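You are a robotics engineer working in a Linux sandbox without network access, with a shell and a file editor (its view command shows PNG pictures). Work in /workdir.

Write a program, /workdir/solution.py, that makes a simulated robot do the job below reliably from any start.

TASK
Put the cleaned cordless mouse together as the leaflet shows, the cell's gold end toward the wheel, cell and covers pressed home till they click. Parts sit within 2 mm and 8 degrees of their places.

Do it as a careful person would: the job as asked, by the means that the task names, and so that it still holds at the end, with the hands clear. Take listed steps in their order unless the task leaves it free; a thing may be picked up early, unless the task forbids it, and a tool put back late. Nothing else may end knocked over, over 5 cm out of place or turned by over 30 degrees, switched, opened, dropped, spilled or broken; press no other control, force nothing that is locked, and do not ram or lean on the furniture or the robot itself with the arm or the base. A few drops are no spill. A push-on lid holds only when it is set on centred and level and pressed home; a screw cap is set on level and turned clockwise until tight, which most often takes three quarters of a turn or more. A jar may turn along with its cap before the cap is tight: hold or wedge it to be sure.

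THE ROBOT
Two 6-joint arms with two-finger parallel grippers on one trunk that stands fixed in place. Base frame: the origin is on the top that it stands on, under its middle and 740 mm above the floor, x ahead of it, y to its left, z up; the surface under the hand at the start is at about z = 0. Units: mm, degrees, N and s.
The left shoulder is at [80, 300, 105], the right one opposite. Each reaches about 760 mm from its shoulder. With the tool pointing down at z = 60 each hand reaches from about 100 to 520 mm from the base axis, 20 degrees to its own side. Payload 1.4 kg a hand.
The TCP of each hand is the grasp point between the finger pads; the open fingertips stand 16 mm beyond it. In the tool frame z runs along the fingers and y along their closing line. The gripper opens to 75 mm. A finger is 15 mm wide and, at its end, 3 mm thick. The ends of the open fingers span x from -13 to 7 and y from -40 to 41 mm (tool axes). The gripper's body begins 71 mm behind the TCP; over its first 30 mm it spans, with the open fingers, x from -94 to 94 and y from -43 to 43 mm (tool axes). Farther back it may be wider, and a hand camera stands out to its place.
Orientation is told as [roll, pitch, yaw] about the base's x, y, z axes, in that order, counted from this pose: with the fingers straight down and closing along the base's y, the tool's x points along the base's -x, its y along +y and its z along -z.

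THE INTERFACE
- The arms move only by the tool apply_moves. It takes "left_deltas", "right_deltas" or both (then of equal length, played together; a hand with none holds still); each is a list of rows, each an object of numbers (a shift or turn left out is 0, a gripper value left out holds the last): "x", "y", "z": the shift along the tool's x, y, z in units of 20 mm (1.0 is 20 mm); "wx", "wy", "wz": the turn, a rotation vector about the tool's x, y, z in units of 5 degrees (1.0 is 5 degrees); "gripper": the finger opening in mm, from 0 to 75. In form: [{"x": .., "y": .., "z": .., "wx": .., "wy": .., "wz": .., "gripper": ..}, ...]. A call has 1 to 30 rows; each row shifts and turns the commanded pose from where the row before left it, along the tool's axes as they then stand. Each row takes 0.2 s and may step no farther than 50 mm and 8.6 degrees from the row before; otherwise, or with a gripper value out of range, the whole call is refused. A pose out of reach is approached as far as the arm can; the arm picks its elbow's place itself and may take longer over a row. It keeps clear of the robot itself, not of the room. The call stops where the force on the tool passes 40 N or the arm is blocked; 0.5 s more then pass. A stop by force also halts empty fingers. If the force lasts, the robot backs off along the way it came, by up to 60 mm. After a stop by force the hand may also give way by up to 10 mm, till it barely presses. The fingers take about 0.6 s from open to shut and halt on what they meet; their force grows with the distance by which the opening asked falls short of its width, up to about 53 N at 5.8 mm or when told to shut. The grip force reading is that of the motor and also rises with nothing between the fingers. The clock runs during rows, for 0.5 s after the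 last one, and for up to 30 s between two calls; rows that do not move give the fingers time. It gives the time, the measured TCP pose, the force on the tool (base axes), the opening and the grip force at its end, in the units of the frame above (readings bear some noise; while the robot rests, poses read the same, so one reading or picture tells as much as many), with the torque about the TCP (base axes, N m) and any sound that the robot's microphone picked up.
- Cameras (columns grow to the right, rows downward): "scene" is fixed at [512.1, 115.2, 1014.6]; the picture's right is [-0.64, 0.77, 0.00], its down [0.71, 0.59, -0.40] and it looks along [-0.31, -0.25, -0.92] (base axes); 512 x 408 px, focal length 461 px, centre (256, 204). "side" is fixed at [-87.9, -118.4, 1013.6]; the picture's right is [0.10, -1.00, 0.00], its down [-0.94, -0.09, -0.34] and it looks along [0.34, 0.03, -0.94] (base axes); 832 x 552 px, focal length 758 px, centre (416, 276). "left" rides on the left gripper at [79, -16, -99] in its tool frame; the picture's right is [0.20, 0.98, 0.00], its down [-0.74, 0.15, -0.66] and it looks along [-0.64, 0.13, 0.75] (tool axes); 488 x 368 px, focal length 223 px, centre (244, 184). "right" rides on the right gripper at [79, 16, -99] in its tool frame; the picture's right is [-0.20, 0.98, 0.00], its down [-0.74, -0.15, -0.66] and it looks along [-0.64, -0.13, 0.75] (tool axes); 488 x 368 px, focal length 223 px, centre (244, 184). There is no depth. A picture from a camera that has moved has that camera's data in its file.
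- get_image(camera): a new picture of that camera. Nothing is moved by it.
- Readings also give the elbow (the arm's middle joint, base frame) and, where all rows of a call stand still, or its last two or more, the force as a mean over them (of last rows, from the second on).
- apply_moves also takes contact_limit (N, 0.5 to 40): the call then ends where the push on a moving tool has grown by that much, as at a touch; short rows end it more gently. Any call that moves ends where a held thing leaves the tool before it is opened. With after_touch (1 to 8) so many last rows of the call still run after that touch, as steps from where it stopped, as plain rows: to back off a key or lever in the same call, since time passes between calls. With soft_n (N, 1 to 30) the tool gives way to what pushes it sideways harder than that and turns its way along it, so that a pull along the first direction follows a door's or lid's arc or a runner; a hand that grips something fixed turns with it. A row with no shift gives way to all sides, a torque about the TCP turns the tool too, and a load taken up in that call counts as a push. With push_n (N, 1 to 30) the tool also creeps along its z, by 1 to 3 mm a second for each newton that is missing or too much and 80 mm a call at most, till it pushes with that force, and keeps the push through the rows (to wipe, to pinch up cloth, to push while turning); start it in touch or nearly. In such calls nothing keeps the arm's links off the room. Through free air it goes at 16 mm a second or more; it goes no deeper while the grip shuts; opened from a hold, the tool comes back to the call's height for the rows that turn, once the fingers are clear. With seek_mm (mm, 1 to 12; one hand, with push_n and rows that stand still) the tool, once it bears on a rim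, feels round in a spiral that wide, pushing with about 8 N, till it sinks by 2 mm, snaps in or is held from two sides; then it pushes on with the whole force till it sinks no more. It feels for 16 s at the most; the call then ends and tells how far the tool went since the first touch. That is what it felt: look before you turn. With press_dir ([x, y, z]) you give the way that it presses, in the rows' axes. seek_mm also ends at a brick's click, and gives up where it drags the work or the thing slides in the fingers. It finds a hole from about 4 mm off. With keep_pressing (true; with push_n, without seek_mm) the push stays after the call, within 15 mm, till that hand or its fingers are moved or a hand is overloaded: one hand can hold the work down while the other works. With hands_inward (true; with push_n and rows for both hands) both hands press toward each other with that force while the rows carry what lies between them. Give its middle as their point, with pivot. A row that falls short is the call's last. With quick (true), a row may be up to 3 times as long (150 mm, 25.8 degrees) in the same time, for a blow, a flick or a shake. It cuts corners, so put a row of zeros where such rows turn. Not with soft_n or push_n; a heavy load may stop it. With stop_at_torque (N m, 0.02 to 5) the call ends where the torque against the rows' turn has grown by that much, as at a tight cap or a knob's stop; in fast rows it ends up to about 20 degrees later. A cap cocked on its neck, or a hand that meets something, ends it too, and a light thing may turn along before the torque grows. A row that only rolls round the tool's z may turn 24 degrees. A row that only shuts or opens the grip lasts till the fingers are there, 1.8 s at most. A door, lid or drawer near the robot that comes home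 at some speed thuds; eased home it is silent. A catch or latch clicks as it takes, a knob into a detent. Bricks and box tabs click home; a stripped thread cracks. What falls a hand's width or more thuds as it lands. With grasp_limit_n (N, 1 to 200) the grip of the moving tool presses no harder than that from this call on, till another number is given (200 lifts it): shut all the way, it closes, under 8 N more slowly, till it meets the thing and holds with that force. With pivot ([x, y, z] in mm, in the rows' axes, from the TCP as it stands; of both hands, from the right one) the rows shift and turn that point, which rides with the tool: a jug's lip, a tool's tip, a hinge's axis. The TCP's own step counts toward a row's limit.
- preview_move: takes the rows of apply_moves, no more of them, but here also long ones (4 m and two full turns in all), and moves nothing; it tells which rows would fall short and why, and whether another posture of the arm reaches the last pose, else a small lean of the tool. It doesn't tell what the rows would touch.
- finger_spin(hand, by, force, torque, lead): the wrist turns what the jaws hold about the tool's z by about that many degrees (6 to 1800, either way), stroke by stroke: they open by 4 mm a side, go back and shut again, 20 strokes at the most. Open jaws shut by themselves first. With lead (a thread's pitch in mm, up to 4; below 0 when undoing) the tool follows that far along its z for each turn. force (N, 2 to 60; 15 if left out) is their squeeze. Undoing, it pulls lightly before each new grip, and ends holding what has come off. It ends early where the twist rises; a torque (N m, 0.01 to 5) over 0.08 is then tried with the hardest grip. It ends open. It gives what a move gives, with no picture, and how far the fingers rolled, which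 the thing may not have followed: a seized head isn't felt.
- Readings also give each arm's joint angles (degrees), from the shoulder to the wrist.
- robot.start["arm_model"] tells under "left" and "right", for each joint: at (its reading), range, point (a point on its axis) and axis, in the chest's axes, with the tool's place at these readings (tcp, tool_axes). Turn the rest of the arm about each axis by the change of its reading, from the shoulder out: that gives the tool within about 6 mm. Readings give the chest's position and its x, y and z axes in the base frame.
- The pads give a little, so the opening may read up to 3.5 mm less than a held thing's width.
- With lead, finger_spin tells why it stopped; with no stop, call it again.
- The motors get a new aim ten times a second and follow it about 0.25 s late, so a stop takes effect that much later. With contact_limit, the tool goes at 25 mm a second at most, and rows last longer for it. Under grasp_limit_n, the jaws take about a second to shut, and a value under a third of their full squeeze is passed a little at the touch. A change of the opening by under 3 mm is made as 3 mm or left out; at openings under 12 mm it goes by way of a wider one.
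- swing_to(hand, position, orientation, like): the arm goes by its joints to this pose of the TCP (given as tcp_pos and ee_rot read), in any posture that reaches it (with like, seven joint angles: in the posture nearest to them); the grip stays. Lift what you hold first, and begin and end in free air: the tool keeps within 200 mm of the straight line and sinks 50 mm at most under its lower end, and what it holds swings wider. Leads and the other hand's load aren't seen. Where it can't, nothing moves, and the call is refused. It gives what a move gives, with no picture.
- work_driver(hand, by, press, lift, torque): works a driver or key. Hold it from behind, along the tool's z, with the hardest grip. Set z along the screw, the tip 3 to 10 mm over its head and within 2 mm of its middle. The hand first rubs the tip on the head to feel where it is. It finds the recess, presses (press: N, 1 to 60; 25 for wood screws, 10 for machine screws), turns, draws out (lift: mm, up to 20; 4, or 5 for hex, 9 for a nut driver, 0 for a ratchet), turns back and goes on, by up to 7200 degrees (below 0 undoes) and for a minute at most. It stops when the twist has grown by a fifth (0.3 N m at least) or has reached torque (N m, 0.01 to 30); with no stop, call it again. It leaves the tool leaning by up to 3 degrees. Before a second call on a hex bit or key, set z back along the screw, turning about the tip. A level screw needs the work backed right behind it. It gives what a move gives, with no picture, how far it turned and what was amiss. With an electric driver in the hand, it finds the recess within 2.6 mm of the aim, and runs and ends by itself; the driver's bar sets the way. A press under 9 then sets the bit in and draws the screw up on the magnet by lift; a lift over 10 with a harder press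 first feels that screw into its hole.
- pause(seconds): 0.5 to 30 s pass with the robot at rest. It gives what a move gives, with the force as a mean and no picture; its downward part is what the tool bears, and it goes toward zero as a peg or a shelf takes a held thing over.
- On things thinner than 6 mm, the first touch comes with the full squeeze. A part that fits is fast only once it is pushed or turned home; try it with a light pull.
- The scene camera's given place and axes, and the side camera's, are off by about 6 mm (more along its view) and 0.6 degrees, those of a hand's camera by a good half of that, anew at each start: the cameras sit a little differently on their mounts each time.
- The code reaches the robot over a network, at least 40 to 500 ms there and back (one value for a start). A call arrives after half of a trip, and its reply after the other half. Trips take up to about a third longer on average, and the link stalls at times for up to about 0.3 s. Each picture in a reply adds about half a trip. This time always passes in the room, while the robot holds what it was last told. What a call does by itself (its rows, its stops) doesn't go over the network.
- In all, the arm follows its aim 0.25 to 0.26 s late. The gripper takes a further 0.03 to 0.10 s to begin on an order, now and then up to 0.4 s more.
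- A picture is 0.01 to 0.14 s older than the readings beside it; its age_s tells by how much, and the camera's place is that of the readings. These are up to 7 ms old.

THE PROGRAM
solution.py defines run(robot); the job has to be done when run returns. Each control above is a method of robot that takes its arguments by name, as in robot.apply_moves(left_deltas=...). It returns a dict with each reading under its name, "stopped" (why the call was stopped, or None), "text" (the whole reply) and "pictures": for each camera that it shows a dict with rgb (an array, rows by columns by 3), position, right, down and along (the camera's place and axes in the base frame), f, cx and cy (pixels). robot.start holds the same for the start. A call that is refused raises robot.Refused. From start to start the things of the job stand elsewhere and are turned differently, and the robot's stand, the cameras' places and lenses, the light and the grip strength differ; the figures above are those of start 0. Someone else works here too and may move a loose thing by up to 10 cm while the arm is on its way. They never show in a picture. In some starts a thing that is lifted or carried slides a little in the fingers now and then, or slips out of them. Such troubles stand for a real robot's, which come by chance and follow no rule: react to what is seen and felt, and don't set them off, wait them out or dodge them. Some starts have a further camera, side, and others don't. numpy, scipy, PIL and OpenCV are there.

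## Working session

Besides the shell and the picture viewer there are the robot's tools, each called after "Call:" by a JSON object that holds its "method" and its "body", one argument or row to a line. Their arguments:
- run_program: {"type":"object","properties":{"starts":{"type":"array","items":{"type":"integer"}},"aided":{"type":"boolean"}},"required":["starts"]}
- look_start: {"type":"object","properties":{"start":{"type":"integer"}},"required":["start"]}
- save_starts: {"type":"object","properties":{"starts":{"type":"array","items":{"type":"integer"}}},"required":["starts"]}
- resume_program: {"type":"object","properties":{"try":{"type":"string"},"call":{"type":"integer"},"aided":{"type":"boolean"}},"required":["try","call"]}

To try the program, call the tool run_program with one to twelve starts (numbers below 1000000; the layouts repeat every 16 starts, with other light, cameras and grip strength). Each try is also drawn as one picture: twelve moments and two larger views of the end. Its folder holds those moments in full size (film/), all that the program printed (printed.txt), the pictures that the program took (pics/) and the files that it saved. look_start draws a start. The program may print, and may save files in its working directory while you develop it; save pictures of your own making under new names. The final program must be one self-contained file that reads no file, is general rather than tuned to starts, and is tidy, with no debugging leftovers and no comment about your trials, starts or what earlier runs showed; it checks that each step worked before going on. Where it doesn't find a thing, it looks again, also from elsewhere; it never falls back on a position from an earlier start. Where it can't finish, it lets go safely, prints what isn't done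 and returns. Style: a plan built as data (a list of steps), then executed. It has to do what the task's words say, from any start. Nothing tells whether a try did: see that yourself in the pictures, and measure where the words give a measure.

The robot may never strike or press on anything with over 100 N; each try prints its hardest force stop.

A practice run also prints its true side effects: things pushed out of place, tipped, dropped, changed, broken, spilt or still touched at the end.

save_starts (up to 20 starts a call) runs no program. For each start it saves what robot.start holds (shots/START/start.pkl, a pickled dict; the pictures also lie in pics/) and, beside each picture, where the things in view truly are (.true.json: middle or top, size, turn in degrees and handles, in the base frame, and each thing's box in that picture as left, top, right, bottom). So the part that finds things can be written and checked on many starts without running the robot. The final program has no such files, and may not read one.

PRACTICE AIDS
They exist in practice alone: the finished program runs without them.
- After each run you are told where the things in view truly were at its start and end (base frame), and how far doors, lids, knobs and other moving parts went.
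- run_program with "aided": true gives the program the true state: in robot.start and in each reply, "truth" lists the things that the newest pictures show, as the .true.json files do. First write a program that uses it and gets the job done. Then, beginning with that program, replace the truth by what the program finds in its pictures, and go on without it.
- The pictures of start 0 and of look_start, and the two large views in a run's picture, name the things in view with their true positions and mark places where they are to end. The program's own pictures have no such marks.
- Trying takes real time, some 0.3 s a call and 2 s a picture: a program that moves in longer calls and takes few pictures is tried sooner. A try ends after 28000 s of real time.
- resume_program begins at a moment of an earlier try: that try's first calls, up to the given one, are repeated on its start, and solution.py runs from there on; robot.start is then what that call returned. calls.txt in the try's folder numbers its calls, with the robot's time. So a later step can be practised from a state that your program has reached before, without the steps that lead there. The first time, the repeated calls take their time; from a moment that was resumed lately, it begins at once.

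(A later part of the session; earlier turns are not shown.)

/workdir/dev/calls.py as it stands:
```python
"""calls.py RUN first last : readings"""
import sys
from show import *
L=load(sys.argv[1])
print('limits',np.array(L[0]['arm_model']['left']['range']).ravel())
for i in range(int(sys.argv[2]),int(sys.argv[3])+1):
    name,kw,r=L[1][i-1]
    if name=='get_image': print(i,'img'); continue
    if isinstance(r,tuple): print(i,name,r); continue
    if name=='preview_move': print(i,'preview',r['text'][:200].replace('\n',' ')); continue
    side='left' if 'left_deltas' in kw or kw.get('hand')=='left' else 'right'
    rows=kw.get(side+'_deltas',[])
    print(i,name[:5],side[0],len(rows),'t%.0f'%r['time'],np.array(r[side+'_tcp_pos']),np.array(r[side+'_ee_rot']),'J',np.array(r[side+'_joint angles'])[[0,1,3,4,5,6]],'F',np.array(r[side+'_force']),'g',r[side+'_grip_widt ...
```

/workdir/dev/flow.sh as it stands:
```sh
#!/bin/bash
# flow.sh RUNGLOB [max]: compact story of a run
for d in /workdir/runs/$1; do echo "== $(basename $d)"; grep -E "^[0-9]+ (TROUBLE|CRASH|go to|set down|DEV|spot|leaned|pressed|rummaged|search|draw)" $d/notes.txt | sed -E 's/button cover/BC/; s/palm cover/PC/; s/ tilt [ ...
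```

Call:
{"method": "run_program", "body": {
  "starts": [173,160,153,158,159,161,162,170,171,172,163,164]
}}

```text
start 173: the program ran to its end; ended at 871 s after 441 calls; force stops 0; side effects: none; picture: runs/036_start173/film.png
truly, at the start (base frame, mm): mouse bottom shell middle [255.0, -35.0, 10.0], turned -25.0 degrees; mouse board middle [341.0, -147.0, 8.0], turned 43.0 degrees; mouse wheel middle [348.0, 104.0, 12.0], turned 159.0 degrees; penlight cell middle [215.0, 322.0, 7.0], turned -58.0 degrees; button cover middle [127.0, -182.0, 14.0], turned -8.0 degrees; palm cover middle [291.0, -232.0, 15.0], turned -136.0 degrees; wheel holder middle [268.0, 155.0, 5.0], turned -90.0 degrees; cell rest middle [218.0, 230.0, 3.0], turned -90.0 degrees; leaflet middle [525.0, 37.0, 133.0], turned -96.0 degrees; scorched cell middle [229.0, 635.0, 13.0], turned -90.0 degrees; spare cell rest middle [228.0, 635.0, 3.0], turned -90.0 degrees
truly, at the end (base frame, mm): mouse bottom shell middle [217.0, -4.0, 10.0], turned 89.0 degrees; mouse board middle [195.0, -4.0, 13.0], turned 89.0 degrees; mouse wheel middle [191.0, -4.0, 19.0], turned -92.0 degrees; penlight cell middle [238.0, -5.0, 13.0], turned 90.0 degrees; button cover middle [190.0, -4.0, 20.0], turned 90.0 degrees; palm cover middle [244.0, -5.0, 20.0], turned 91.0 degrees; scorched cell middle [229.0, 635.0, 13.0], turned -90.0 degrees; spare cell rest middle [228.0, 635.0, 3.0], turned -90.0 degrees; cell rest middle [218.0, 230.0, 3.0], turned -90.0 degrees; pack cover middle [228.0, 850.0, 20.0], turned -90.0 degrees; battery pack shell middle [228.0, 850.0, 16.0], turned -90.0 degrees; wheel holder middle [268.0, 155.0, 5.0], turned -90.0 degrees

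start 160: the program ran to its end; ended at 978 s after 548 calls; force stops 1, the hardest at 40 N; side effects: none; picture: runs/036_start160/film.png
truly, at the start (base frame, mm): mouse bottom shell middle [265.0, 178.0, 10.0], turned -116.0 degrees; mouse board middle [192.0, -316.0, 8.0], turned -93.0 degrees; mouse wheel middle [285.0, -147.0, 12.0], turned 2.0 degrees; penlight cell middle [198.0, -60.0, 7.0], turned -169.0 degrees; button cover middle [237.0, -216.0, 14.0], turned 116.0 degrees; palm cover middle [274.0, -318.0, 15.0], turned 163.0 degrees; leaflet middle [570.0, -262.0, 133.0], turned -87.0 degrees; scorched cell middle [279.0, 485.0, 13.0], turned -90.0 degrees; spare cell rest middle [278.0, 485.0, 3.0], turned -90.0 degrees; cell rest middle [268.0, 80.0, 3.0], turned -90.0 degrees; wheel holder middle [318.0, 5.0, 5.0], turned -90.0 degrees; pack cover middle [278.0, 700.0, 20.0], turned -90.0 degrees; battery pack shell middle [278.0, 700.0, 16.0], turned -90.0 degrees; leaflet middle [587.0, 700.0, 133.0], turned -90.0 degrees
truly, at the end (base frame, mm): mouse bottom shell middle [265.0, 179.0, 10.0], turned -116.0 degrees; mouse board middle [284.0, 169.0, 13.0], turned -117.0 degrees; mouse wheel middle [288.0, 167.0, 19.0], turned -117.0 degrees; penlight cell middle [246.0, 188.0, 13.0], turned -115.0 degrees; button cover middle [289.0, 167.0, 20.0], turned -116.0 degrees; palm cover middle [240.0, 191.0, 20.0], turned -116.0 degrees; scorched cell middle [279.0, 485.0, 13.0], turned -90.0 degrees; spare cell rest middle [278.0, 485.0, 3.0], turned -90.0 degrees; pack cover middle [278.0, 700.0, 20.0], turned -90.0 degrees; battery pack shell middle [278.0, 700.0, 16.0], turned -90.0 degrees

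start 153: the program ran to its end; ended at 642 s after 333 calls; force stops 0; side effects: none; picture: runs/036_start153/film.png
truly, at the start (base frame, mm): mouse bottom shell middle [161.0, -16.0, 10.0], turned -100.0 degrees; mouse board middle [341.0, 29.0, 8.0], turned -15.0 degrees; mouse wheel middle [255.0, 158.0, 12.0], turned 88.0 degrees; penlight cell middle [346.0, 290.0, 7.0], turned 20.0 degrees; button cover middle [359.0, 118.0, 14.0], turned -3.0 degrees; palm cover middle [207.0, -126.0, 15.0], turned -36.0 degrees; wheel holder middle [318.0, 205.0, 5.0], turned -90.0 degrees; cell rest middle [268.0, 280.0, 3.0], turned -90.0 degrees; leaflet middle [586.0, 52.0, 133.0], turned -79.0 degrees
truly, at the end (base frame, mm): mouse bottom shell middle [204.0, -7.0, 10.0], turned 88.0 degrees; mouse board middle [182.0, -5.0, 13.0], turned 87.0 degrees; mouse wheel middle [179.0, -5.0, 19.0], turned 87.0 degrees; penlight cell middle [225.0, -7.0, 14.0], turned 88.0 degrees; button cover middle [177.0, -6.0, 20.0], turned 88.0 degrees; palm cover middle [231.0, -7.0, 20.0], turned 88.0 degrees; cell rest middle [268.0, 280.0, 3.0], turned -90.0 degrees; wheel holder middle [318.0, 205.0, 5.0], turned -90.0 degrees; pack cover middle [278.0, 900.0, 20.0], turned -90.0 degrees; battery pack shell middle [278.0, 900.0, 16.0], turned -90.0 degrees

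start 158: the program ran to its end; ended at 536 s after 231 calls; force stops 0; side effects: none; picture: runs/036_start158/film.png
truly, at the start (base frame, mm): mouse bottom shell middle [88.0, 131.0, 10.0], turned 170.0 degrees; mouse board middle [101.0, -10.0, 8.0], turned -134.0 degrees; mouse wheel middle [247.0, 91.0, 12.0], turned -167.0 degrees; penlight cell middle [284.0, -22.0, 7.0], turned 61.0 degrees; button cover middle [154.0, -128.0, 14.0], turned 63.0 degrees; palm cover middle [320.0, -112.0, 15.0], turned -177.0 degrees; cell rest middle [268.0, 230.0, 3.0], turned -90.0 degrees; wheel holder middle [318.0, 155.0, 5.0], turned -90.0 degrees; leaflet middle [593.0, -109.0, 133.0], turned -94.0 degrees; scorched cell middle [279.0, 635.0, 13.0], turned -90.0 degrees; spare cell rest middle [278.0, 635.0, 3.0], turned -90.0 degrees
truly, at the end (base frame, mm): mouse bottom shell middle [187.0, 44.0, 10.0], turned -136.0 degrees; mouse board middle [203.0, 29.0, 13.0], turned -136.0 degrees; mouse wheel middle [205.0, 26.0, 19.0], turned -136.0 degrees; penlight cell middle [173.0, 59.0, 13.0], turned -135.0 degrees; button cover middle [206.0, 25.0, 20.0], turned -136.0 degrees; palm cover middle [168.0, 63.0, 20.0], turned -136.0 degrees; scorched cell middle [279.0, 635.0, 13.0], turned -90.0 degrees; spare cell rest middle [278.0, 635.0, 3.0], turned -90.0 degrees; cell rest middle [268.0, 230.0, 3.0], turned -90.0 degrees

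start 159: the program ran to its end; ended at 721 s after 383 calls; force stops 0; side effects: none; picture: runs/036_start159/film.png
truly, at the start (base frame, mm): mouse bottom shell middle [180.0, -224.0, 10.0], turned 153.0 degrees; mouse board middle [438.0, -169.0, 8.0], turned -7.0 degrees; mouse wheel middle [323.0, 177.0, 12.0], turned -68.0 degrees; penlight cell middle [320.0, -94.0, 7.0], turned 45.0 degrees; button cover middle [193.0, -30.0, 14.0], turned 56.0 degrees; palm cover middle [295.0, -200.0, 15.0], turned 77.0 degrees; leaflet middle [609.0, -199.0, 133.0], turned -84.0 degrees; spare cell rest middle [278.0, 485.0, 3.0], turned -90.0 degrees; cell rest middle [268.0, 80.0, 3.0], turned -90.0 degrees; wheel holder middle [318.0, 5.0, 5.0], turned -90.0 degrees; pack cover middle [278.0, 700.0, 20.0], turned -90.0 degrees; battery pack shell middle [278.0, 700.0, 16.0], turned -90.0 degrees; leaflet middle [587.0, 700.0, 133.0], turned -90.0 degrees
truly, at the end (base frame, mm): mouse bottom shell middle [206.0, 183.0, 10.0], turned 135.0 degrees; mouse board middle [190.0, 168.0, 13.0], turned 132.0 degrees; mouse wheel middle [187.0, 165.0, 19.0], turned 134.0 degrees; penlight cell middle [221.0, 197.0, 14.0], turned 134.0 degrees; button cover middle [186.0, 164.0, 20.0], turned 135.0 degrees; palm cover middle [225.0, 202.0, 20.0], turned 135.0 degrees; scorched cell middle [279.0, 485.0, 13.0], turned -90.0 degrees; spare cell rest middle [278.0, 485.0, 3.0], turned -90.0 degrees; pack cover middle [278.0, 700.0, 20.0], turned -90.0 degrees; battery pack shell middle [278.0, 700.0, 16.0], turned -90.0 degrees

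start 161: the program ran to its end; ended at 654 s after 302 calls; force stops 0; side effects: none; picture: runs/036_start161/film.png
truly, at the start (base frame, mm): mouse bottom shell middle [414.0, 114.0, 10.0], turned 15.0 degrees; mouse board middle [235.0, 119.0, 8.0], turned -179.0 degrees; mouse wheel middle [265.0, -25.0, 12.0], turned 175.0 degrees; penlight cell middle [231.0, 351.0, 7.0], turned -73.0 degrees; button cover middle [376.0, -58.0, 14.0], turned 5.0 degrees; palm cover middle [173.0, -168.0, 15.0], turned -126.0 degrees; wheel holder middle [318.0, 205.0, 5.0], turned -90.0 degrees; cell rest middle [268.0, 280.0, 3.0], turned -90.0 degrees; leaflet middle [606.0, 52.0, 133.0], turned -94.0 degrees; scorched cell middle [279.0, 685.0, 13.0], turned -90.0 degrees; spare cell rest middle [278.0, 685.0, 3.0], turned -90.0 degrees
truly, at the end (base frame, mm): mouse bottom shell middle [177.0, 43.0, 10.0], turned -121.0 degrees; mouse board middle [197.0, 31.0, 13.0], turned -121.0 degrees; mouse wheel middle [200.0, 29.0, 19.0], turned -121.0 degrees; penlight cell middle [160.0, 54.0, 13.0], turned -121.0 degrees; button cover middle [201.0, 29.0, 20.0], turned -120.0 degrees; palm cover middle [154.0, 57.0, 20.0], turned -121.0 degrees; scorched cell middle [279.0, 685.0, 13.0], turned -90.0 degrees; spare cell rest middle [278.0, 685.0, 3.0], turned -90.0 degrees; cell rest middle [268.0, 280.0, 3.0], turned -90.0 degrees; wheel holder middle [318.0, 205.0, 5.0], turned -90.0 degrees; pack cover middle [278.0, 900.0, 20.0], turned -90.0 degrees; battery pack shell middle [278.0, 900.0, 16.0], turned -90.0 degrees

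start 162: the program ran to its end; ended at 1103 s after 491 calls; force stops 0; side effects: none; picture: runs/036_start162/film.png
truly, at the start (base frame, mm): mouse bottom shell middle [354.0, -154.0, 10.0], turned -46.0 degrees; mouse board middle [162.0, 19.0, 8.0], turned -104.0 degrees; mouse wheel middle [189.0, 176.0, 12.0], turned 12.0 degrees; penlight cell middle [49.0, -79.0, 7.0], turned 7.0 degrees; button cover middle [314.0, -258.0, 14.0], turned -168.0 degrees; palm cover middle [171.0, -345.0, 15.0], turned -121.0 degrees; leaflet middle [567.0, -209.0, 133.0], turned -91.0 degrees; scorched cell middle [279.0, 485.0, 13.0], turned -90.0 degrees; spare cell rest middle [278.0, 485.0, 3.0], turned -90.0 degrees; cell rest middle [268.0, 80.0, 3.0], turned -90.0 degrees; wheel holder middle [318.0, 5.0, 5.0], turned -90.0 degrees; leaflet middle [587.0, 700.0, 133.0], turned -90.0 degrees
truly, at the end (base frame, mm): mouse bottom shell middle [243.0, 2.0, 10.0], turned -56.0 degrees; mouse board middle [262.0, 14.0, 13.0], turned -57.0 degrees; mouse wheel middle [266.0, 16.0, 19.0], turned 123.0 degrees; penlight cell middle [226.0, -10.0, 15.0], turned -56.0 degrees; button cover middle [314.0, -258.0, 14.0], turned -168.0 degrees; palm cover middle [171.0, -345.0, 15.0], turned -121.0 degrees; scorched cell middle [279.0, 485.0, 13.0], turned -90.0 degrees; spare cell rest middle [278.0, 485.0, 3.0], turned -90.0 degrees
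Gave up: the cell sticks in the mouse. Not done: press the cell in, gold end toward the wheel; press the button cover on; press the palm cover on

start 170: the program ran to its end; ended at 658 s after 291 calls; force stops 0; side effects: none; picture: runs/036_start170/film.png
truly, at the start (base frame, mm): mouse bottom shell middle [149.0, -34.0, 10.0], turned -164.0 degrees; mouse board middle [354.0, 133.0, 8.0], turned 162.0 degrees; mouse wheel middle [301.0, 23.0, 12.0], turned 137.0 degrees; penlight cell middle [139.0, 321.0, 7.0], turned 174.0 degrees; button cover middle [81.0, 135.0, 14.0], turned -135.0 degrees; palm cover middle [245.0, -75.0, 15.0], turned -160.0 degrees; wheel holder middle [318.0, 205.0, 5.0], turned -90.0 degrees; cell rest middle [268.0, 280.0, 3.0], turned -90.0 degrees; leaflet middle [575.0, 33.0, 133.0], turned -87.0 degrees; scorched cell middle [279.0, 685.0, 13.0], turned -90.0 degrees; spare cell rest middle [278.0, 685.0, 3.0], turned -90.0 degrees
truly, at the end (base frame, mm): mouse bottom shell middle [208.0, 42.0, 10.0], turned 105.0 degrees; mouse board middle [187.0, 37.0, 13.0], turned 104.0 degrees; mouse wheel middle [183.0, 36.0, 19.0], turned -74.0 degrees; penlight cell middle [228.0, 47.0, 14.0], turned 105.0 degrees; button cover middle [182.0, 35.0, 20.0], turned 106.0 degrees; palm cover middle [234.0, 49.0, 20.0], turned 106.0 degrees; scorched cell middle [279.0, 685.0, 13.0], turned -90.0 degrees; spare cell rest middle [278.0, 685.0, 3.0], turned -90.0 degrees; cell rest middle [268.0, 280.0, 3.0], turned -90.0 degrees; wheel holder middle [318.0, 205.0, 5.0], turned -90.0 degrees; pack cover middle [278.0, 900.0, 20.0], turned -90.0 degrees; battery pack shell middle [278.0, 900.0, 16.0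], turned -90.0 degrees

start 171: the program ran to its end; ended at 619 s after 320 calls; force stops 0; side effects: none; picture: runs/036_start171/film.png
truly, at the start (base frame, mm): mouse bottom shell middle [189.0, -41.0, 10.0], turned -84.0 degrees; mouse board middle [120.0, -230.0, 8.0], turned -122.0 degrees; mouse wheel middle [216.0, -214.0, 12.0], turned -62.0 degrees; penlight cell middle [338.0, 15.0, 7.0], turned -51.0 degrees; button cover middle [327.0, -147.0, 14.0], turned -126.0 degrees; palm cover middle [167.0, -375.0, 15.0], turned -140.0 degrees; cell rest middle [218.0, 130.0, 3.0], turned -90.0 degrees; wheel holder middle [268.0, 55.0, 5.0], turned -90.0 degrees; leaflet middle [535.0, -33.0, 133.0], turned -79.0 degrees
truly, at the end (base frame, mm): mouse bottom shell middle [189.0, -42.0, 10.0], turned -85.0 degrees; mouse board middle [211.0, -40.0, 13.0], turned -86.0 degrees; mouse wheel middle [215.0, -40.0, 19.0], turned 95.0 degrees; penlight cell middle [168.0, -44.0, 13.0], turned -85.0 degrees; button cover middle [216.0, -39.0, 20.0], turned -85.0 degrees; palm cover middle [162.0, -44.0, 20.0], turned -86.0 degrees; scorched cell middle [229.0, 535.0, 13.0], turned -90.0 degrees; spare cell rest middle [228.0, 535.0, 3.0], turned -90.0 degrees; pack cover middle [228.0, 750.0, 20.0], turned -90.0 degrees; battery pack shell middle [228.0, 750.0, 16.0], turned -90.0 degrees; cell rest middle [218.0, 130.0, 3.0], turned -90.0 degrees

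start 172: the program ran to its end; ended at 807 s after 333 calls; force stops 0; side effects: none; picture: runs/036_start172/film.png
truly, at the start (base frame, mm): mouse bottom shell middle [158.0, 21.0, 10.0], turned -129.0 degrees; mouse board middle [187.0, 141.0, 8.0], turned -171.0 degrees; mouse wheel middle [248.0, 134.0, 12.0], turned 124.0 degrees; penlight cell middle [162.0, 260.0, 7.0], turned -97.0 degrees; button cover middle [333.0, 106.0, 14.0], turned 156.0 degrees; palm cover middle [61.0, -121.0, 15.0], turned -156.0 degrees; wheel holder middle [268.0, 255.0, 5.0], turned -90.0 degrees; cell rest middle [218.0, 330.0, 3.0], turned -90.0 degrees; leaflet middle [499.0, 14.0, 133.0], turned -94.0 degrees
truly, at the end (base frame, mm): mouse bottom shell middle [244.0, 26.0, 10.0], turned -130.0 degrees; mouse board middle [261.0, 12.0, 13.0], turned -130.0 degrees; mouse wheel middle [264.0, 10.0, 19.0], turned 51.0 degrees; penlight cell middle [228.0, 40.0, 13.0], turned -129.0 degrees; button cover middle [265.0, 9.0, 20.0], turned -130.0 degrees; palm cover middle [223.0, 44.0, 20.0], turned -130.0 degrees; cell rest middle [218.0, 330.0, 3.0], turned -90.0 degrees; wheel holder middle [268.0, 255.0, 5.0], turned -90.0 degrees

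start 163: the program ran to its end; ended at 540 s after 252 calls; force stops 0; side effects: none; picture: runs/036_start163/film.png
truly, at the start (base frame, mm): mouse bottom shell middle [278.0, 72.0, 10.0], turned -178.0 degrees; mouse board middle [208.0, -94.0, 8.0], turned 15.0 degrees; mouse wheel middle [166.0, 41.0, 12.0], turned 65.0 degrees; penlight cell middle [383.0, 21.0, 7.0], turned -104.0 degrees; button cover middle [357.0, -104.0, 14.0], turned -161.0 degrees; palm cover middle [285.0, -233.0, 15.0], turned 48.0 degrees; wheel holder middle [318.0, 205.0, 5.0], turned -90.0 degrees; cell rest middle [268.0, 280.0, 3.0], turned -90.0 degrees; leaflet middle [596.0, 17.0, 133.0], turned -96.0 degrees; scorched cell middle [279.0, 685.0, 13.0], turned -90.0 degrees; spare cell rest middle [278.0, 685.0, 3.0], turned -90.0 degrees
truly, at the end (base frame, mm): mouse bottom shell middle [252.0, 4.0, 10.0], turned -135.0 degrees; mouse board middle [267.0, -12.0, 13.0], turned -135.0 degrees; mouse wheel middle [270.0, -15.0, 19.0], turned 45.0 degrees; penlight cell middle [237.0, 18.0, 13.0], turned -134.0 degrees; button cover middle [271.0, -16.0, 20.0], turned -135.0 degrees; palm cover middle [232.0, 23.0, 20.0], turned -134.0 degrees; scorched cell middle [279.0, 685.0, 13.0], turned -90.0 degrees; spare cell rest middle [278.0, 685.0, 3.0], turned -90.0 degrees; cell rest middle [268.0, 280.0, 3.0], turned -90.0 degrees; wheel holder middle [318.0, 205.0, 5.0], turned -90.0 degrees; pack cover middle [278.0, 900.0, 20.0], turned -90.0 degrees; battery pack shell middle [278.0, 900.0, 16.0], turned -90.0 degrees

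start 164: the program ran to its end; ended at 944 s after 402 calls; force stops 0; side effects: none; picture: runs/036_start164/film.png
truly, at the start (base frame, mm): mouse bottom shell middle [232.0, -50.0, 10.0], turned 178.0 degrees; mouse board middle [167.0, 295.0, 8.0], turned 85.0 degrees; mouse wheel middle [191.0, 83.0, 12.0], turned 69.0 degrees; penlight cell middle [321.0, 42.0, 7.0], turned -95.0 degrees; button cover middle [332.0, -63.0, 14.0], turned 149.0 degrees; palm cover middle [280.0, -232.0, 15.0], turned -111.0 degrees; wheel holder middle [318.0, 205.0, 5.0], turned -90.0 degrees; cell rest middle [268.0, 280.0, 3.0], turned -90.0 degrees; leaflet middle [550.0, -4.0, 133.0], turned -98.0 degrees; scorched cell middle [279.0, 685.0, 13.0], turned -90.0 degrees; spare cell rest middle [278.0, 685.0, 3.0], turned -90.0 degrees
truly, at the end (base frame, mm): mouse bottom shell middle [232.0, -50.0, 10.0], turned 178.0 degrees; mouse board middle [231.0, -72.0, 13.0], turned 178.0 degrees; mouse wheel middle [231.0, -76.0, 19.0], turned 177.0 degrees; penlight cell middle [233.0, -29.0, 14.0], turned 177.0 degrees; button cover middle [231.0, -77.0, 20.0], turned 179.0 degrees; palm cover middle [233.0, -23.0, 20.0], turned 179.0 degrees; scorched cell middle [279.0, 685.0, 13.0], turned -90.0 degrees; spare cell rest middle [278.0, 685.0, 3.0], turned -90.0 degrees; cell rest middle [268.0, 280.0, 3.0], turned -90.0 degrees; wheel holder middle [318.0, 205.0, 5.0], turned -90.0 degrees; pack cover middle [278.0, 900.0, 20.0], turned -90.0 degrees; battery pack shell middle [278.0, 900.0, 16.0], turned -90.0 degrees
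```

```bash
cd /workdir/dev; ./flow.sh '036_start162' 120; grep -E "examine cell|down |draw|feel.*" ../runs/036_start162/notes.txt | awk '$1>150' | cut -c1-170 | head -50; ./flow.sh '036_start160' 120
```

```text
== 036_start162
9 mouse R -1 0 0 0 0|10 see18 87 <359 -140 0 -45>|23 set down mouse <210 -60 0 -60> 0|38 board L -1 10 0 0 5|39 see16 85 <157 12 2 -106>|50 see18 85 <202 -59 2 -61>|86 wheel L 1 10 0 0 3|87 see12 81 <188 173 15 11>|99 see21 84 <202 -60 2 -60>|117 cell L 1 0 0 15 35|118 see7 77 <42 -87 11 6>|129 set down cell <190 20 7 -60> -0|141 cell L -1 19 0 0 12|142 see7 89 <188 27 7 -59>|161 !! the cell slipped|169 cell L -1 10 0 0 33|170 see7 86 <189 22 9 -61>|182 see30 81 <198 -62 3 -61>|278 9-|281 17-|284 !! the cell is not home|293 mouse L 1 19 0 0 11|294 rummaged cell- 0 0 0 [5 -16 20 -10 -3 9]|301 mouse L -1 19 0 0 11|302 rummaged cell- 0 0 0 [0 -20 16 5 23 -1]|307 cell L 1 10 0 0 18|308 see30 73 <243 -1 5 -64>|316 draw out 9 0 0|320 !! the cell sticks in the mouse|327 cell R -1 0 0 0 32|328 see30 76 <249 -3 4 -61>|336 draw out 9 0 0|340 !! the cell sticks in the mouse|346 cell L 1 19 0 0 26|347 see30 74 <241 -6 4 -62>|355 draw out 11 0 0|359 !! the cell sticks in the mouse|361 cell L 1 0 0 0 44|362 see30 73 <246 -9 3 -61>|370 draw out 12 1 0|374 !! the cell sticks in the mouse|378 cell L -1 0 0 0 50|379 see30 80 <243 -4 2 -59>|389 draw out 14 0 0|393 !! the cell sticks in the mouse|399 cell R -1 10 0 0 62|400 see30 78 <247 -5 6 -58>|408 draw out 12 1 0|412 !! the cell sticks in the mouse|418 cell L 1 19 0 0 64|419 see30 76 <241 -6 6 -59>|427 draw out 12 0 0|431 !! the cell sticks in the mouse|434 cell L -1 19 0 0 62|435 see30 82 <245 -4 2 -57>|444 draw out 14 0 0|448 !! the cell sticks in the mouse|454 cell R -1 0 0 0 72|455 see30 76 <250 -4 5 -56>|465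 draw out 11 0 0|469 !! the cell sticks in the mouse|475 cell L 1 10 0 0 77|476 see30 74 <241 -6 5 -57>|484 draw out 10 0 0|488 !! the cell sticks in the mouse|
179 feel 0.79 0.95 [-0.1 0.6 1.0 -1.7 0.0 0.2]
183 feel 0.70 0.74 [0.6 -1.8 -0.6 -2.4 0.0 0.8]
193 down [0.8 -1.9 6.3 -1.3 -0.5 -0.0]
196 feel 0.69 0.70 [-0.1 1.0 -1.4 0.0 0.0 -0.1]
230 feel 0.71 0.60 [-0.0 0.2 -0.4 0.3 -0.0 -0.0]
275 down [-0.2 0.9 2.3 2.4 -1.4 -1.9]
284 examine cell (0.00 0.00) ([0.3 -0.6 0.9 0.5 0.1 0.6]) 0.04 0.11
303 examine cell (0.86 0.85) ([-0.2 0.6 2.1 6.3 21.0 0.4]) 0.87 0.78
316 draw out 9.87 0.51 0.73
336 draw out 9.74 0.29 0.77
355 draw out 11.31 0.71 0.78
370 draw out 12.00 1.10 0.57
389 draw out 14.73 0.45 0.76
408 draw out 12.05 1.51 0.82
427 draw out 12.47 0.49 0.74
444 draw out 14.47 0.27 0.74
465 draw out 11.85 0.62 0.78
484 draw out 10.57 0.72 0.68
== 036_start160
8 board R -1 19 -18 0 30|9 see16 84 <186 -321 2 -91>|21 set down board <170 40 0 -120> 18|36 board L -1 10 0 0 5|37 see16 82 <167 58 6 -136>|48 see18 86 <265 186 5 -113>|82 wheel R -1 0 0 0 0|83 see12 84 <289 -146 15 1>|97 set down wheel <210 20 12 -90> -0|112 wheel L -1 0 0 0 15|113 see12 81 <211 31 12 -88>|126 see21 83 <265 186 2 -115>|143 cell L -1 0 0 0 45|144 see7 71 <208 -47 -2 -169>|159 see30 83 <264 186 2 -115>|186 9-|189 17-|194 cell L -1 0 0 0 0|196 see30 84 <265 184 3 -115>|216 pressed-|218 !! the cell is not home|221 cell L -1 0 0 0 15|223 see30 83 <265 185 3 -115>|250 pressed-|252 !! the cell is not home|255 cell L -1 10 0 0 41|256 see30 78 <264 185 6 -115>|265 draw out 0 13 0|267 !! the cell has slid in the fingers|276 set down cell <230 20 7 -114> -1|287 cell L -1 10 0 0 87|288 see7 82 <226 19 13 -112>|300 see30 82 <265 187 6 -115>|320 9-|323 17-|328 cell L -1 -10 0 0 30|330 see30 82 <264 185 -0 -116>|347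 !! the L arm was stopped (stopped in row 8 (left hand): the force on the tool passed its limit at 40 N (th|350 mouse L -1 10 0 0 52|351 see30 82 <264 186 6 -115>|355 wheel L -1 0 0 0 13|356 see30 86 <264 186 2 -115>|364 draw out 0 14 0|369 see21 88 <264 185 1 -115>|392 BC R 1 0 0 0 0|393 see29 83 <240 -216 -0 115>|405 set down BC <230 0 0 180> 0|420 BC L -1 0 0 0 2|421 see29 79 <232 14 0 -179>|434 see30 83 <264 186 2 -115>|447 9+|457 PC R 1 0 0 0 0|458 see29 80 <274 -321 -0 163>|473 set down PC <230 0 0 120> 1|488 PC L -1 0 0 0 42|489 see29 79 <240 17 -2 121>|503 see34 77 <265 190 1 -115>|522 9-|525 17-|530 PC L -1 0 0 0 0|532 see35 87 <263 186 2 -115>|544 pressed+|
```

```bash
cd /workdir/dev; export OMP_NUM_THREADS=1; awk '$1>=182 && $1<=320' ../runs/036_start162/notes.txt | grep -v "watch\|near\|track" | cut -c1-130 | head -60;  python3 calls.py 036_start162 270 285 | cut -c1-150; python3 show.py 036_start162 193,275,284,294,303,308,379 110 400 4 raw
```

```text
182 spot mouse 30 0.81 0.89 <198.4 -62.5 3.1 yaw -61.3 tilt 1.3>
183 feel 0.70 0.74 [0.6 -1.8 -0.6 -2.4 0.0 0.8]
183 station 17 [-1.6 -1.6 -23.6 0.1 -0.5 -0.7]
190 station 17 [0.5 0.1 0.2 0.5 0.1 0.7]
193 down [0.8 -1.9 6.3 -1.3 -0.5 -0.0]
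196 feel 0.69 0.70 [-0.1 1.0 -1.4 0.0 0.0 -0.1]
196 station 17 [2.0 1.9 11.6 0.4 -0.2 0.1]
200 station 17 [2.0 2.0 11.6 -0.5 0.8 0.0]
204 station 17 [1.9 1.8 11.9 -0.0 0.6 0.2]
206 station 17 [3.4 2.0 5.5 -0.1 0.5 -1.3]
210 station 17 [3.0 1.7 8.0 0.1 0.6 0.1]
214 station 17 [2.4 2.0 9.1 -1.4 -0.2 0.1]
223 station 17 [2.8 1.8 5.8 -1.1 0.5 -1.3]
230 feel 0.71 0.60 [-0.0 0.2 -0.4 0.3 -0.0 -0.0]
230 station 17 [2.6 1.0 -1.2 -0.0 1.4 1.5]
238 station 17 [1.9 0.4 4.5 -0.6 2.4 1.4]
243 station 17 [-0.1 2.2 3.5 1.2 0.4 1.0]
246 station 17 [-0.2 0.2 8.6 -1.4 0.6 0.6]
251 station 17 [0.1 0.1 5.5 -0.8 0.6 -0.5]
259 station 17 [0.0 -0.2 6.0 -0.4 1.4 -0.6]
265 station 17 [0.8 0.1 5.6 -0.3 1.2 1.4]
275 down [-0.2 0.9 2.3 2.4 -1.4 -1.9]
278 leaned 9 False
281 leaned 17 False
284 examine cell (0.00 0.00) ([0.3 -0.6 0.9 0.5 0.1 0.6]) 0.04 0.11
284 TROUBLE the cell is not home
288 survey scene cell 7 0.54 <224.2 -7.9 7.2 yaw -63.6 tilt 0.1>
289 survey side cell None 0.00 None
293 go to mouse left 1 19 0 0 11.34
294 rummage 0.36 0.13 <234.8 -8.4 17.6 yaw -77.3 tilt 1.4>
294 rummaged cell False 0.68 0.51 0.24 [5.9 -16.7 20.7 -10.2 -3.9 9.0]
298 survey scene mouse 30 0.70 <244.9 2.5 3.5 yaw -63.4 tilt 1.7>
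298 survey scene cell None 0.00 None
301 go to mouse left -1 19 0 0 11.33
302 rummage 0.77 0.87 <239.7 1.2 1.6 yaw -64.2 tilt 3.3>
302 rummaged cell False 0.86 0.81 0.89 [0.1 -20.6 16.0 5.2 23.7 -1.0]
303 examine cell (0.86 0.85) ([-0.2 0.6 2.1 6.3 21.0 0.4]) 0.87 0.78
303 bring cell 18.18 14.85
307 go to cell left 1 10 0 0 18.18
308 spot mouse 30 0.73 0.72 <243.8 -1.9 5.4 yaw -64.4 tilt 4.0>
314 gripped 13.20 [-0.4 1.0 1.5]
316 draw out 9.87 0.51 0.73
320 TROUBLE the cell sticks in the mouse
320 bring cell 32.70 21.57
limits [-148.  173.  -88.  118.    0.    0.    2.  175.  -88.   88.    2.  178. -118.  118.]
270 apply l 4 t519 [206.1 -54.5 151.9] [-6.3  7.7 24.3] J [57.4 20.4 76.4 78.1 81.5 82.6] F [ 0.6 -0.2  0.2] g 12.9   
271 apply l 4 t520 [206.4 -54.4 151.4] [-6.2  7.3 24.5] J [57.5 20.4 76.4 78.1 81.9 82.8] F [ 0.6 -0.6 -0.7] g 12.9   
272 img
273 apply l 12 t525 [208.1 -54.6 136.2] [-6.2  7.4 24.7] J [57.3 20.2 80.  74.6 81.9 82.7] F [ 2.5 -3.8  0.4] g 12.9   
274 apply l 2 t526 [207.2 -55.5 135.6] [-6.2  7.4 24.5] J [57.5 20.3 80.  74.5 81.9 82.8] F [ 0.5 -0.1 -0.9] g 12.9   
275 img
276 preview every row is in reach
277 apply l 9 t530 [210.4 -44.3 109.5] [-1.   4.6 25. ] J [57.6 23.  81.3 75.3 85.3 82.7] F [-0.1  0.5 -0.6] g 12.9   
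278 apply l 5 t531 [212.3 -43.6 107.5] [-0.7  3.9 25.1] J [57.7 23.2 81.3 75.3 86.  82.8] F [-0.8  0.2 -0.7] g 12.9   
279 preview every row is in reach
280 apply l 9 t534 [217.7 -25.   65.8] [ 6.8 -0.4 24.9] J [57.8 27.7 83.8 75.2 91.3 82.7] F [ 0.  -0.2  0.5] g 12.9   
281 apply l 5 t536 [218.9 -21.9  55.6] [ 8.7 -1.1 24.7] J [57.8 29.4 83.8 75.4 92.2 82.7] F [ 0.5 -0.4 -0.8] g 12.9   
282 apply l 4 t538 [218.7 -22.3  55.9] [ 8.7 -1.  24.7] J [57.8 29.4 83.7 75.4 92.1 82.7] F [ 0.6  0.8 -0.5] g 28.0   
283 apply l 11 t541 [220.3 -23.4  95.5] [ 8.4 -1.1 24.7] J [57.7 28.7 75.6 83.9 92.2 82.7] F [ 0.8 -0.3 -0.7] g 28.0   
284 img
285 preview every row is in reach
```

View /workdir/w/a.png

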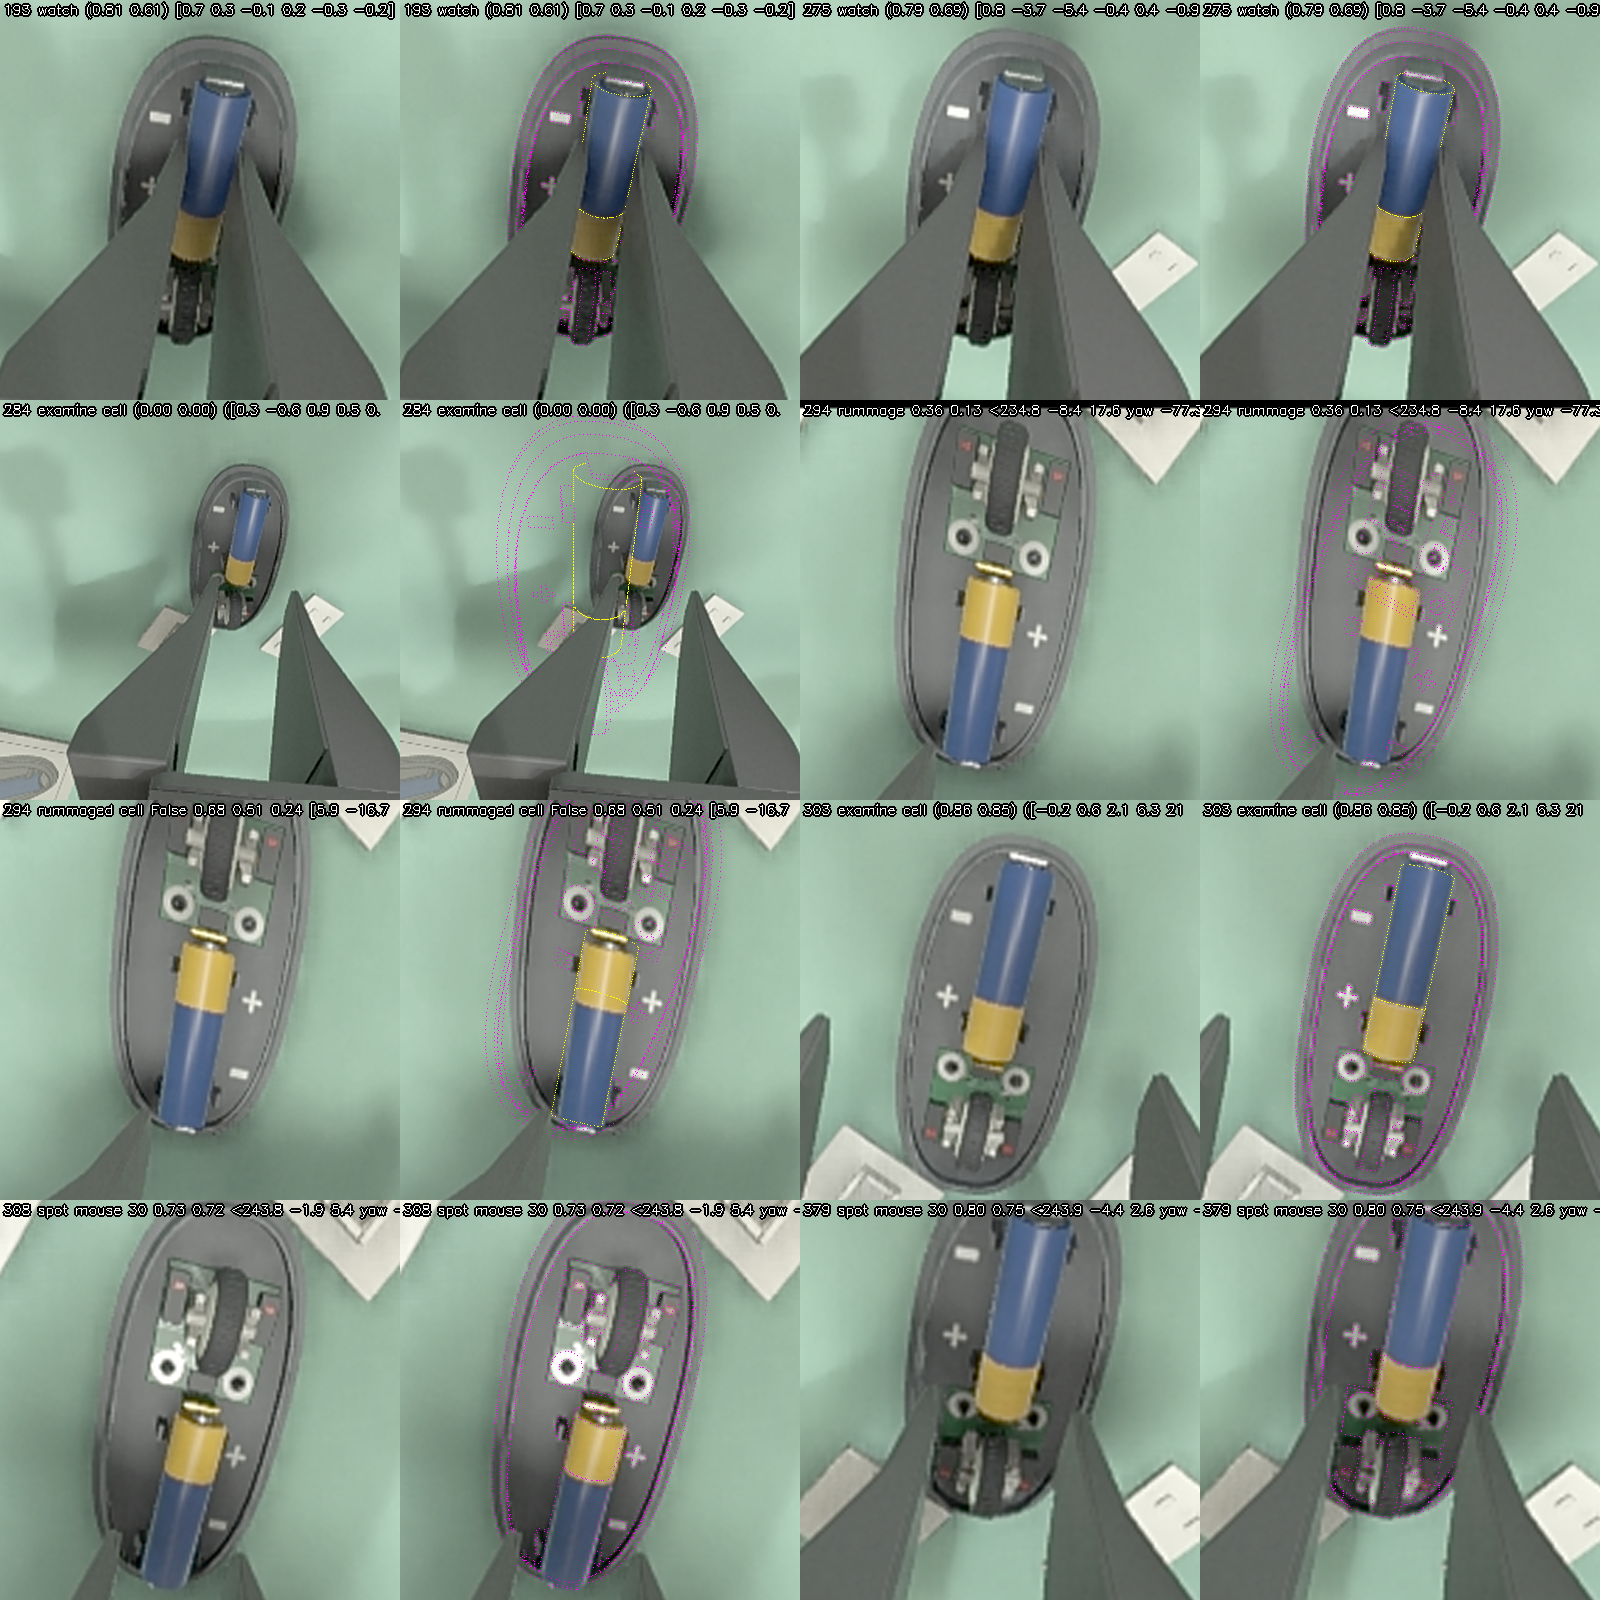

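```bash
cd /workdir/dev; export OMP_NUM_THREADS=1; awk '$1>=159 && $1<=356' ../runs/036_start160/notes.txt | grep -E "down|examine|press|lean" | cut -c1-150 ;  python3 calls.py 036_start160 178 218 | grep -v "img\|preview"| cut -c1-150;  python3 calls.py 036_start160 314 347 | grep -v "img\|preview"| cut -c1-160; python3 show.py 036_start160 183,192,196,218,252,256,317,326,330,351,352 100 400 4
```

```text
183 down [0.2 0.4 0.8 -1.1 -0.4 -0.5]
186 leaned 9 False
189 leaned 17 False
192 examine cell (0.74 0.74) ([-0.3 0.4 -3.1 -3.4 -0.2 0.6]) 0.80 0.56
216 pressed False
218 examine cell (0.77 0.76) ([0.0 1.0 -3.0 -5.7 0.0 2.6]) 0.84 0.61
250 pressed False
252 examine cell (0.77 0.76) ([-0.3 1.0 -2.9 -8.2 0.1 2.1]) 0.83 0.59
276 set down cell <230.0 20.0 7.2 yaw -114.0 tilt 0.0> [0.0 0.0 0.0] -1.14
317 down [-0.4 1.5 2.1 -3.0 0.4 -0.2]
320 leaned 9 False
323 leaned 17 False
326 examine cell (0.76 0.80) ([-0.4 1.0 1.8 -4.1 0.5 -0.1]) 0.80 0.65
352 examine wheel (0.55 0.58 0.49 0.72 0.47) ([-0.4 -6.8 0.2 0.1 -2.1 -0.6] [-0.4 -6.8 0.2 -3.3 -0.2 179.4]) 0.80 0.60
limits [-148.  173.  -88.  118.    0.    0.    2.  175.  -88.   88.    2.  178. -118.  118.]
178 apply l 4 t333 [248.8 191.4  48.2] [ -2.1   8.6 -23.3] J [ 27.1   8.6 115.3  64.5  87.3   3.8] F [ 0.6 -0.2 -1. ] g 13.2   
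179 apply l 4 t334 [248.6 191.3  48.3] [ -2.    8.7 -22.8] J [ 27.1   8.6 115.3  64.6  87.4   4.3] F [0.1 0.5 0.3] g 13.2   
181 apply l 14 t338 [248.4 191.7  32.9] [ -2.1   8.4 -22.9] J [ 27.    9.5 118.   60.7  87.3   4. ] F [ 0.  -0.3  5.1] g 13.2   
182 apply l 2 t340 [247.3 191.3  32.8] [ -2.1   8.5 -23.1] J [ 27.2   9.5 118.   60.8  87.3   4.1] F [-1.1  0.6  1.6] g 13.2   
185 apply l 9 t343 [248.5 191.4  28.8] [ -1.9   8.4 -23.1] J [ 27.2  10.  118.3  59.9  87.5   4.1] F [-0.2  1.  11. ] g 13.2   
186 apply l 5 t344 [247.6 191.2  29.2] [ -2.    8.5 -23.2] J [ 27.3  10.  118.4  60.1  87.4   4.1] F [-0.5  0.1  1.8] g 13.2   
188 apply l 9 t347 [248.7 190.9  28.3] [ -1.9   8.3 -23.2] J [ 27.3  10.  118.4  59.8  87.5   4.1] F [ 0.2 -0.6 20.3] g 13.2   
189 apply l 5 t348 [247.6 191.5  29. ] [ -1.9   8.5 -23.2] J [ 27.3  10.  118.4  60.   87.5   4.1] F [-0.7  0.7  1.4] g 13.2   
190 apply l 4 t350 [247.5 191.5  29.1] [ -1.9   8.6 -23.2] J [ 27.3  10.  118.4  60.1  87.5   4.1] F [-0.7  0.6  0.4] g 27.3   
191 apply l 11 t353 [245.5 192.3  67.7] [ -2.    8.7 -23.2] J [ 27.3   6.6 113.   69.   87.4   4. ] F [-0.4 -0.2 -1.3] g 27.3   
194 apply l 10 t357 [245.1 193.4  84.8] [ -2.1   6.3 -23.6] J [ 27.2   3.4 111.8  71.   87.5   3.6] F [ 0.8 -0.8  1.1] g 27.3   
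195 apply l 4 t360 [245.1 193.4  84.6] [ -2.1   6.3 -23.6] J [ 27.2   3.4 111.8  70.9  87.5   3.6] F [ 0.1 -0.4  1.1] g 0.0   
198 apply l 11 t363 [245.7 194.3  45.8] [ -2.1   6.1 -23.7] J [ 27.    5.5 118.6  61.8  87.5   3.3] F [-0.3 -0.9  7.6] g 0.0   
199 apply l 2 t364 [245.1 193.8  45.9] [ -2.2   6.1 -23.8] J [ 27.1   5.5 118.6  61.9  87.4   3.3] F [0.9 0.1 4.3] g 0.0   
200 apply l 4 t366 [247.1 192.7  47.1] [ -2.2   5.  -23.9] J [ 27.2   4.9 118.7  61.3  87.5   3.3] F [ 0.8 -1.  -0.1] g 0.0   
201 apply l 4 t367 [247.6 193.3  47.1] [ -1.9   5.  -23.9] J [ 27.2   4.9 118.7  61.3  87.8   3.3] F [ 0.5 -0.2  0.7] g 0.0   
203 apply l 13 t371 [247.  194.1  44.4] [ -2.    5.1 -23.8] J [ 27.1   5.  119.2  60.8  87.7   3.3] F [ 2.2 -1.6 18.8] g 0.0   
204 apply l 2 t372 [247.2 194.5  44.9] [ -2.    5.  -23.7] J [ 27.    4.9 119.2  60.8  87.7   3.3] F [0.3 0.2 6.7] g 0.0   
206 apply l 9 t374 [247.1 193.9  44.6] [ -1.9   5.  -23.9] J [ 27.2   5.  119.2  60.8  87.8   3.4] F [-0.4  0.1 13.6] g 0.0   
207 apply l 5 t376 [246.6 193.7  44.9] [ -2.    5.  -23.9] J [ 27.3   4.9 119.2  60.8  87.7   3.3] F [0.4 0.6 5.1] g 0.0   
209 apply l 9 t378 [247.2 193.8  44.1] [ -1.9   4.9 -23.9] J [ 27.3   4.9 119.3  60.6  87.9   3.3] F [ 1.8 -0.5 22.5] g 0.0   
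210 apply l 5 t380 [246.6 193.7  44.9] [ -2.    4.9 -23.9] J [ 27.3   4.8 119.3  60.7  87.7   3.3] F [ 1.1 -0.2  4.7] g 0.0   
212 apply l 9 t382 [245.6 194.3  42.4] [ -1.8   5.3 -24. ] J [ 27.4   5.1 119.7  60.4  87.9   3.4] F [ 1.4  0.4 30.5] g 0.0   
213 apply l 5 t384 [246.5 193.3  45.1] [ -1.9   4.9 -24. ] J [ 27.3   4.7 119.3  60.7  87.8   3.3] F [1.5 0.7 7.3] g 0.0   
215 apply l 9 t386 [245.3 194.4  41.1] [ -1.7   5.6 -24. ] J [ 27.4   5.4 119.7  60.4  88.    3.3] F [ 0.2  0.4 32.8] g 0.0   
216 apply l 5 t388 [246.7 193.6  44.9] [ -1.9   4.8 -24. ] J [ 27.3   4.7 119.4  60.6  87.8   3.3] F [-0.2  0.5  8.1] g 0.0   
217 apply l 10 t391 [243.9 195.1  72.8] [ -2.    4.9 -24. ] J [ 27.3   2.2 115.4  67.2  87.8   3.3] F [ 0.1  0.3 -2. ] g 0.0   
limits [-148.  173.  -88.  118.    0.    0.    2.  175.  -88.   88.    2.  178. -118.  118.]
315 apply l 16 t559 [247.1 193.2  38.1] [ -0.9  22.5 -22.5] J [ 26.9  21.9 106.8  73.6  87.4   4. ] F [2.4 0.  8.3] g 13.2   
316 apply l 2 t560 [247.  193.1  38.2] [ -1.   22.5 -22.6] J [ 26.9  21.9 106.9  73.6  87.4   4. ] F [1.1 0.7 3.5] g 13.2   
319 apply l 9 t563 [248.6 192.1  37. ] [ -1.   22.1 -22.6] J [ 27.   22.  106.8  73.2  87.4   4.1] F [-1.1  1.9 12.6] g 13.2   
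320 apply l 5 t564 [247.1 193.   38.2] [ -1.   22.5 -22.6] J [ 26.9  21.9 106.8  73.6  87.4   4. ] F [0.2 1.1 1.3] g 13.2   
322 apply l 9 t567 [248.7 192.   35.8] [ -1.   22.  -22.7] J [ 27.   22.1 106.9  72.9  87.4   4. ] F [ 0.  -0.3 17.9] g 13.2   
323 apply l 5 t568 [246.9 192.9  37.7] [ -0.9  22.5 -22.6] J [ 27.   22.  106.9  73.5  87.4   4. ] F [1.3 0.2 2.8] g 13.2   
324 apply l 4 t570 [247.7 192.7  37.1] [ -1.   22.3 -22.7] J [ 27.   22.  106.9  73.3  87.4   4. ] F [0.7 0.1 0.9] g 27.3   
325 apply l 11 t573 [247.  192.7  76.5] [ -1.   22.3 -22.7] J [ 26.9  18.8 101.7  81.7  87.4   3.9] F [ 0.4 -0.4 -1.1] g 27.3   
328 apply l 15 t578 [244.7 193.2  93.2] [ -1.3  -4.2 -25.3] J [ 28.5  -6.7 117.6  64.9  88.9   3.2] F [2.  0.4 2. ] g 27.3   
329 apply l 4 t580 [244.7 193.6  92.6] [ -1.1  -4.3 -25.5] J [ 28.7  -6.9 117.9  64.6  89.2   3.2] F [ 2.  -0.9  1.1] g 0.9   
332 apply l 12 t587 [245.  194.8  45.4] [ -1.8  -4.3 -24.5] J [ 27.7  -4.5 126.8  53.3  88.4   3.2] F [-0.4 -1.3  1.5] g 0.9   
333 apply l 4 t588 [245.4 194.8  45.6] [ -1.7  -4.6 -25.7] J [ 27.9  -4.7 126.9  53.1  88.4   2.2] F [ 1.6 -1.4 -0.6] g 0.9   
334 apply l 4 t590 [245.5 194.6  45.7] [ -1.8  -4.5 -24.2] J [ 27.7  -4.7 126.8  53.2  88.5   3.5] F [-0.5  0.2 -0.8] g 0.9   
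335 apply l 4 t591 [245.2 194.5  45.6] [ -1.7  -4.6 -25.4] J [ 28.   -4.7 126.9  53.2  88.5   2.5] F [ 1.  -0.6  0.2] g 0.9   
336 apply l 4 t592 [246.6 196.2  45.5] [ -1.7  -4.5 -24.3] J [ 27.3  -4.6 126.8  53.2  88.5   3. ] F [-0.4 -0.2 -0.1] g 0.9   
338 apply l 13 t596 [245.5 196.   40.8] [ -1.7  -4.2 -24.3] J [ 27.4  -4.2 127.5  52.3  88.5   3.1] F [ 0.   0.1 15.5] g 0.9   
339 apply l 2 t597 [245.  195.6  41.1] [ -1.7  -4.3 -24.4] J [ 27.6  -4.3 127.6  52.3  88.5   3.1] F [-0.3  1.   7. ] g 0.9   
341 apply l 9 t600 [245.3 195.9  40.6] [ -1.5  -4.3 -24.6] J [ 27.7  -4.2 127.7  52.2  88.7   3.1] F [ 1.3  0.7 14.7] g 0.9   
342 apply l 5 t601 [245.2 195.1  40.9] [ -1.4  -4.4 -24.9] J [ 28.   -4.3 127.6  52.2  88.9   3.1] F [0.1 0.6 6.1] g 0.9   
344 apply l 9 t603 [244.3 196.5  35.3] [ -0.9  -4.1 -25.1] J [ 28.1  -3.8 128.6  51.1  89.3   3. ] F [-0.9  0.4  5.6] g 0.9 snap stopped in row 8 (left hand): t
345 apply l 5 t605 [242.  197.6  74.8] [ -0.9  -2.8 -25.2] J [ 28.2  -5.7 121.1  61.8  89.3   3. ] F [ 0.4  1.3 -1.2] g 0.9   
346 swing l 0 t606 [241.7 197.9  74.9] [ -0.8  -2.6 -25.2] J [ 28.2  -5.6 121.1  61.9  89.3   3. ] F [ 0.4 -0.4  0.2] g 0.9   
347 pause r 0 t607 [  80.3 -526.3  118.8] [ -2.4   0.6 -83.6] J [-83.1   0.4 105.7  74.5  92.4   0.4] F [ 1.  -0.8  0.3] g 20.1   
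```

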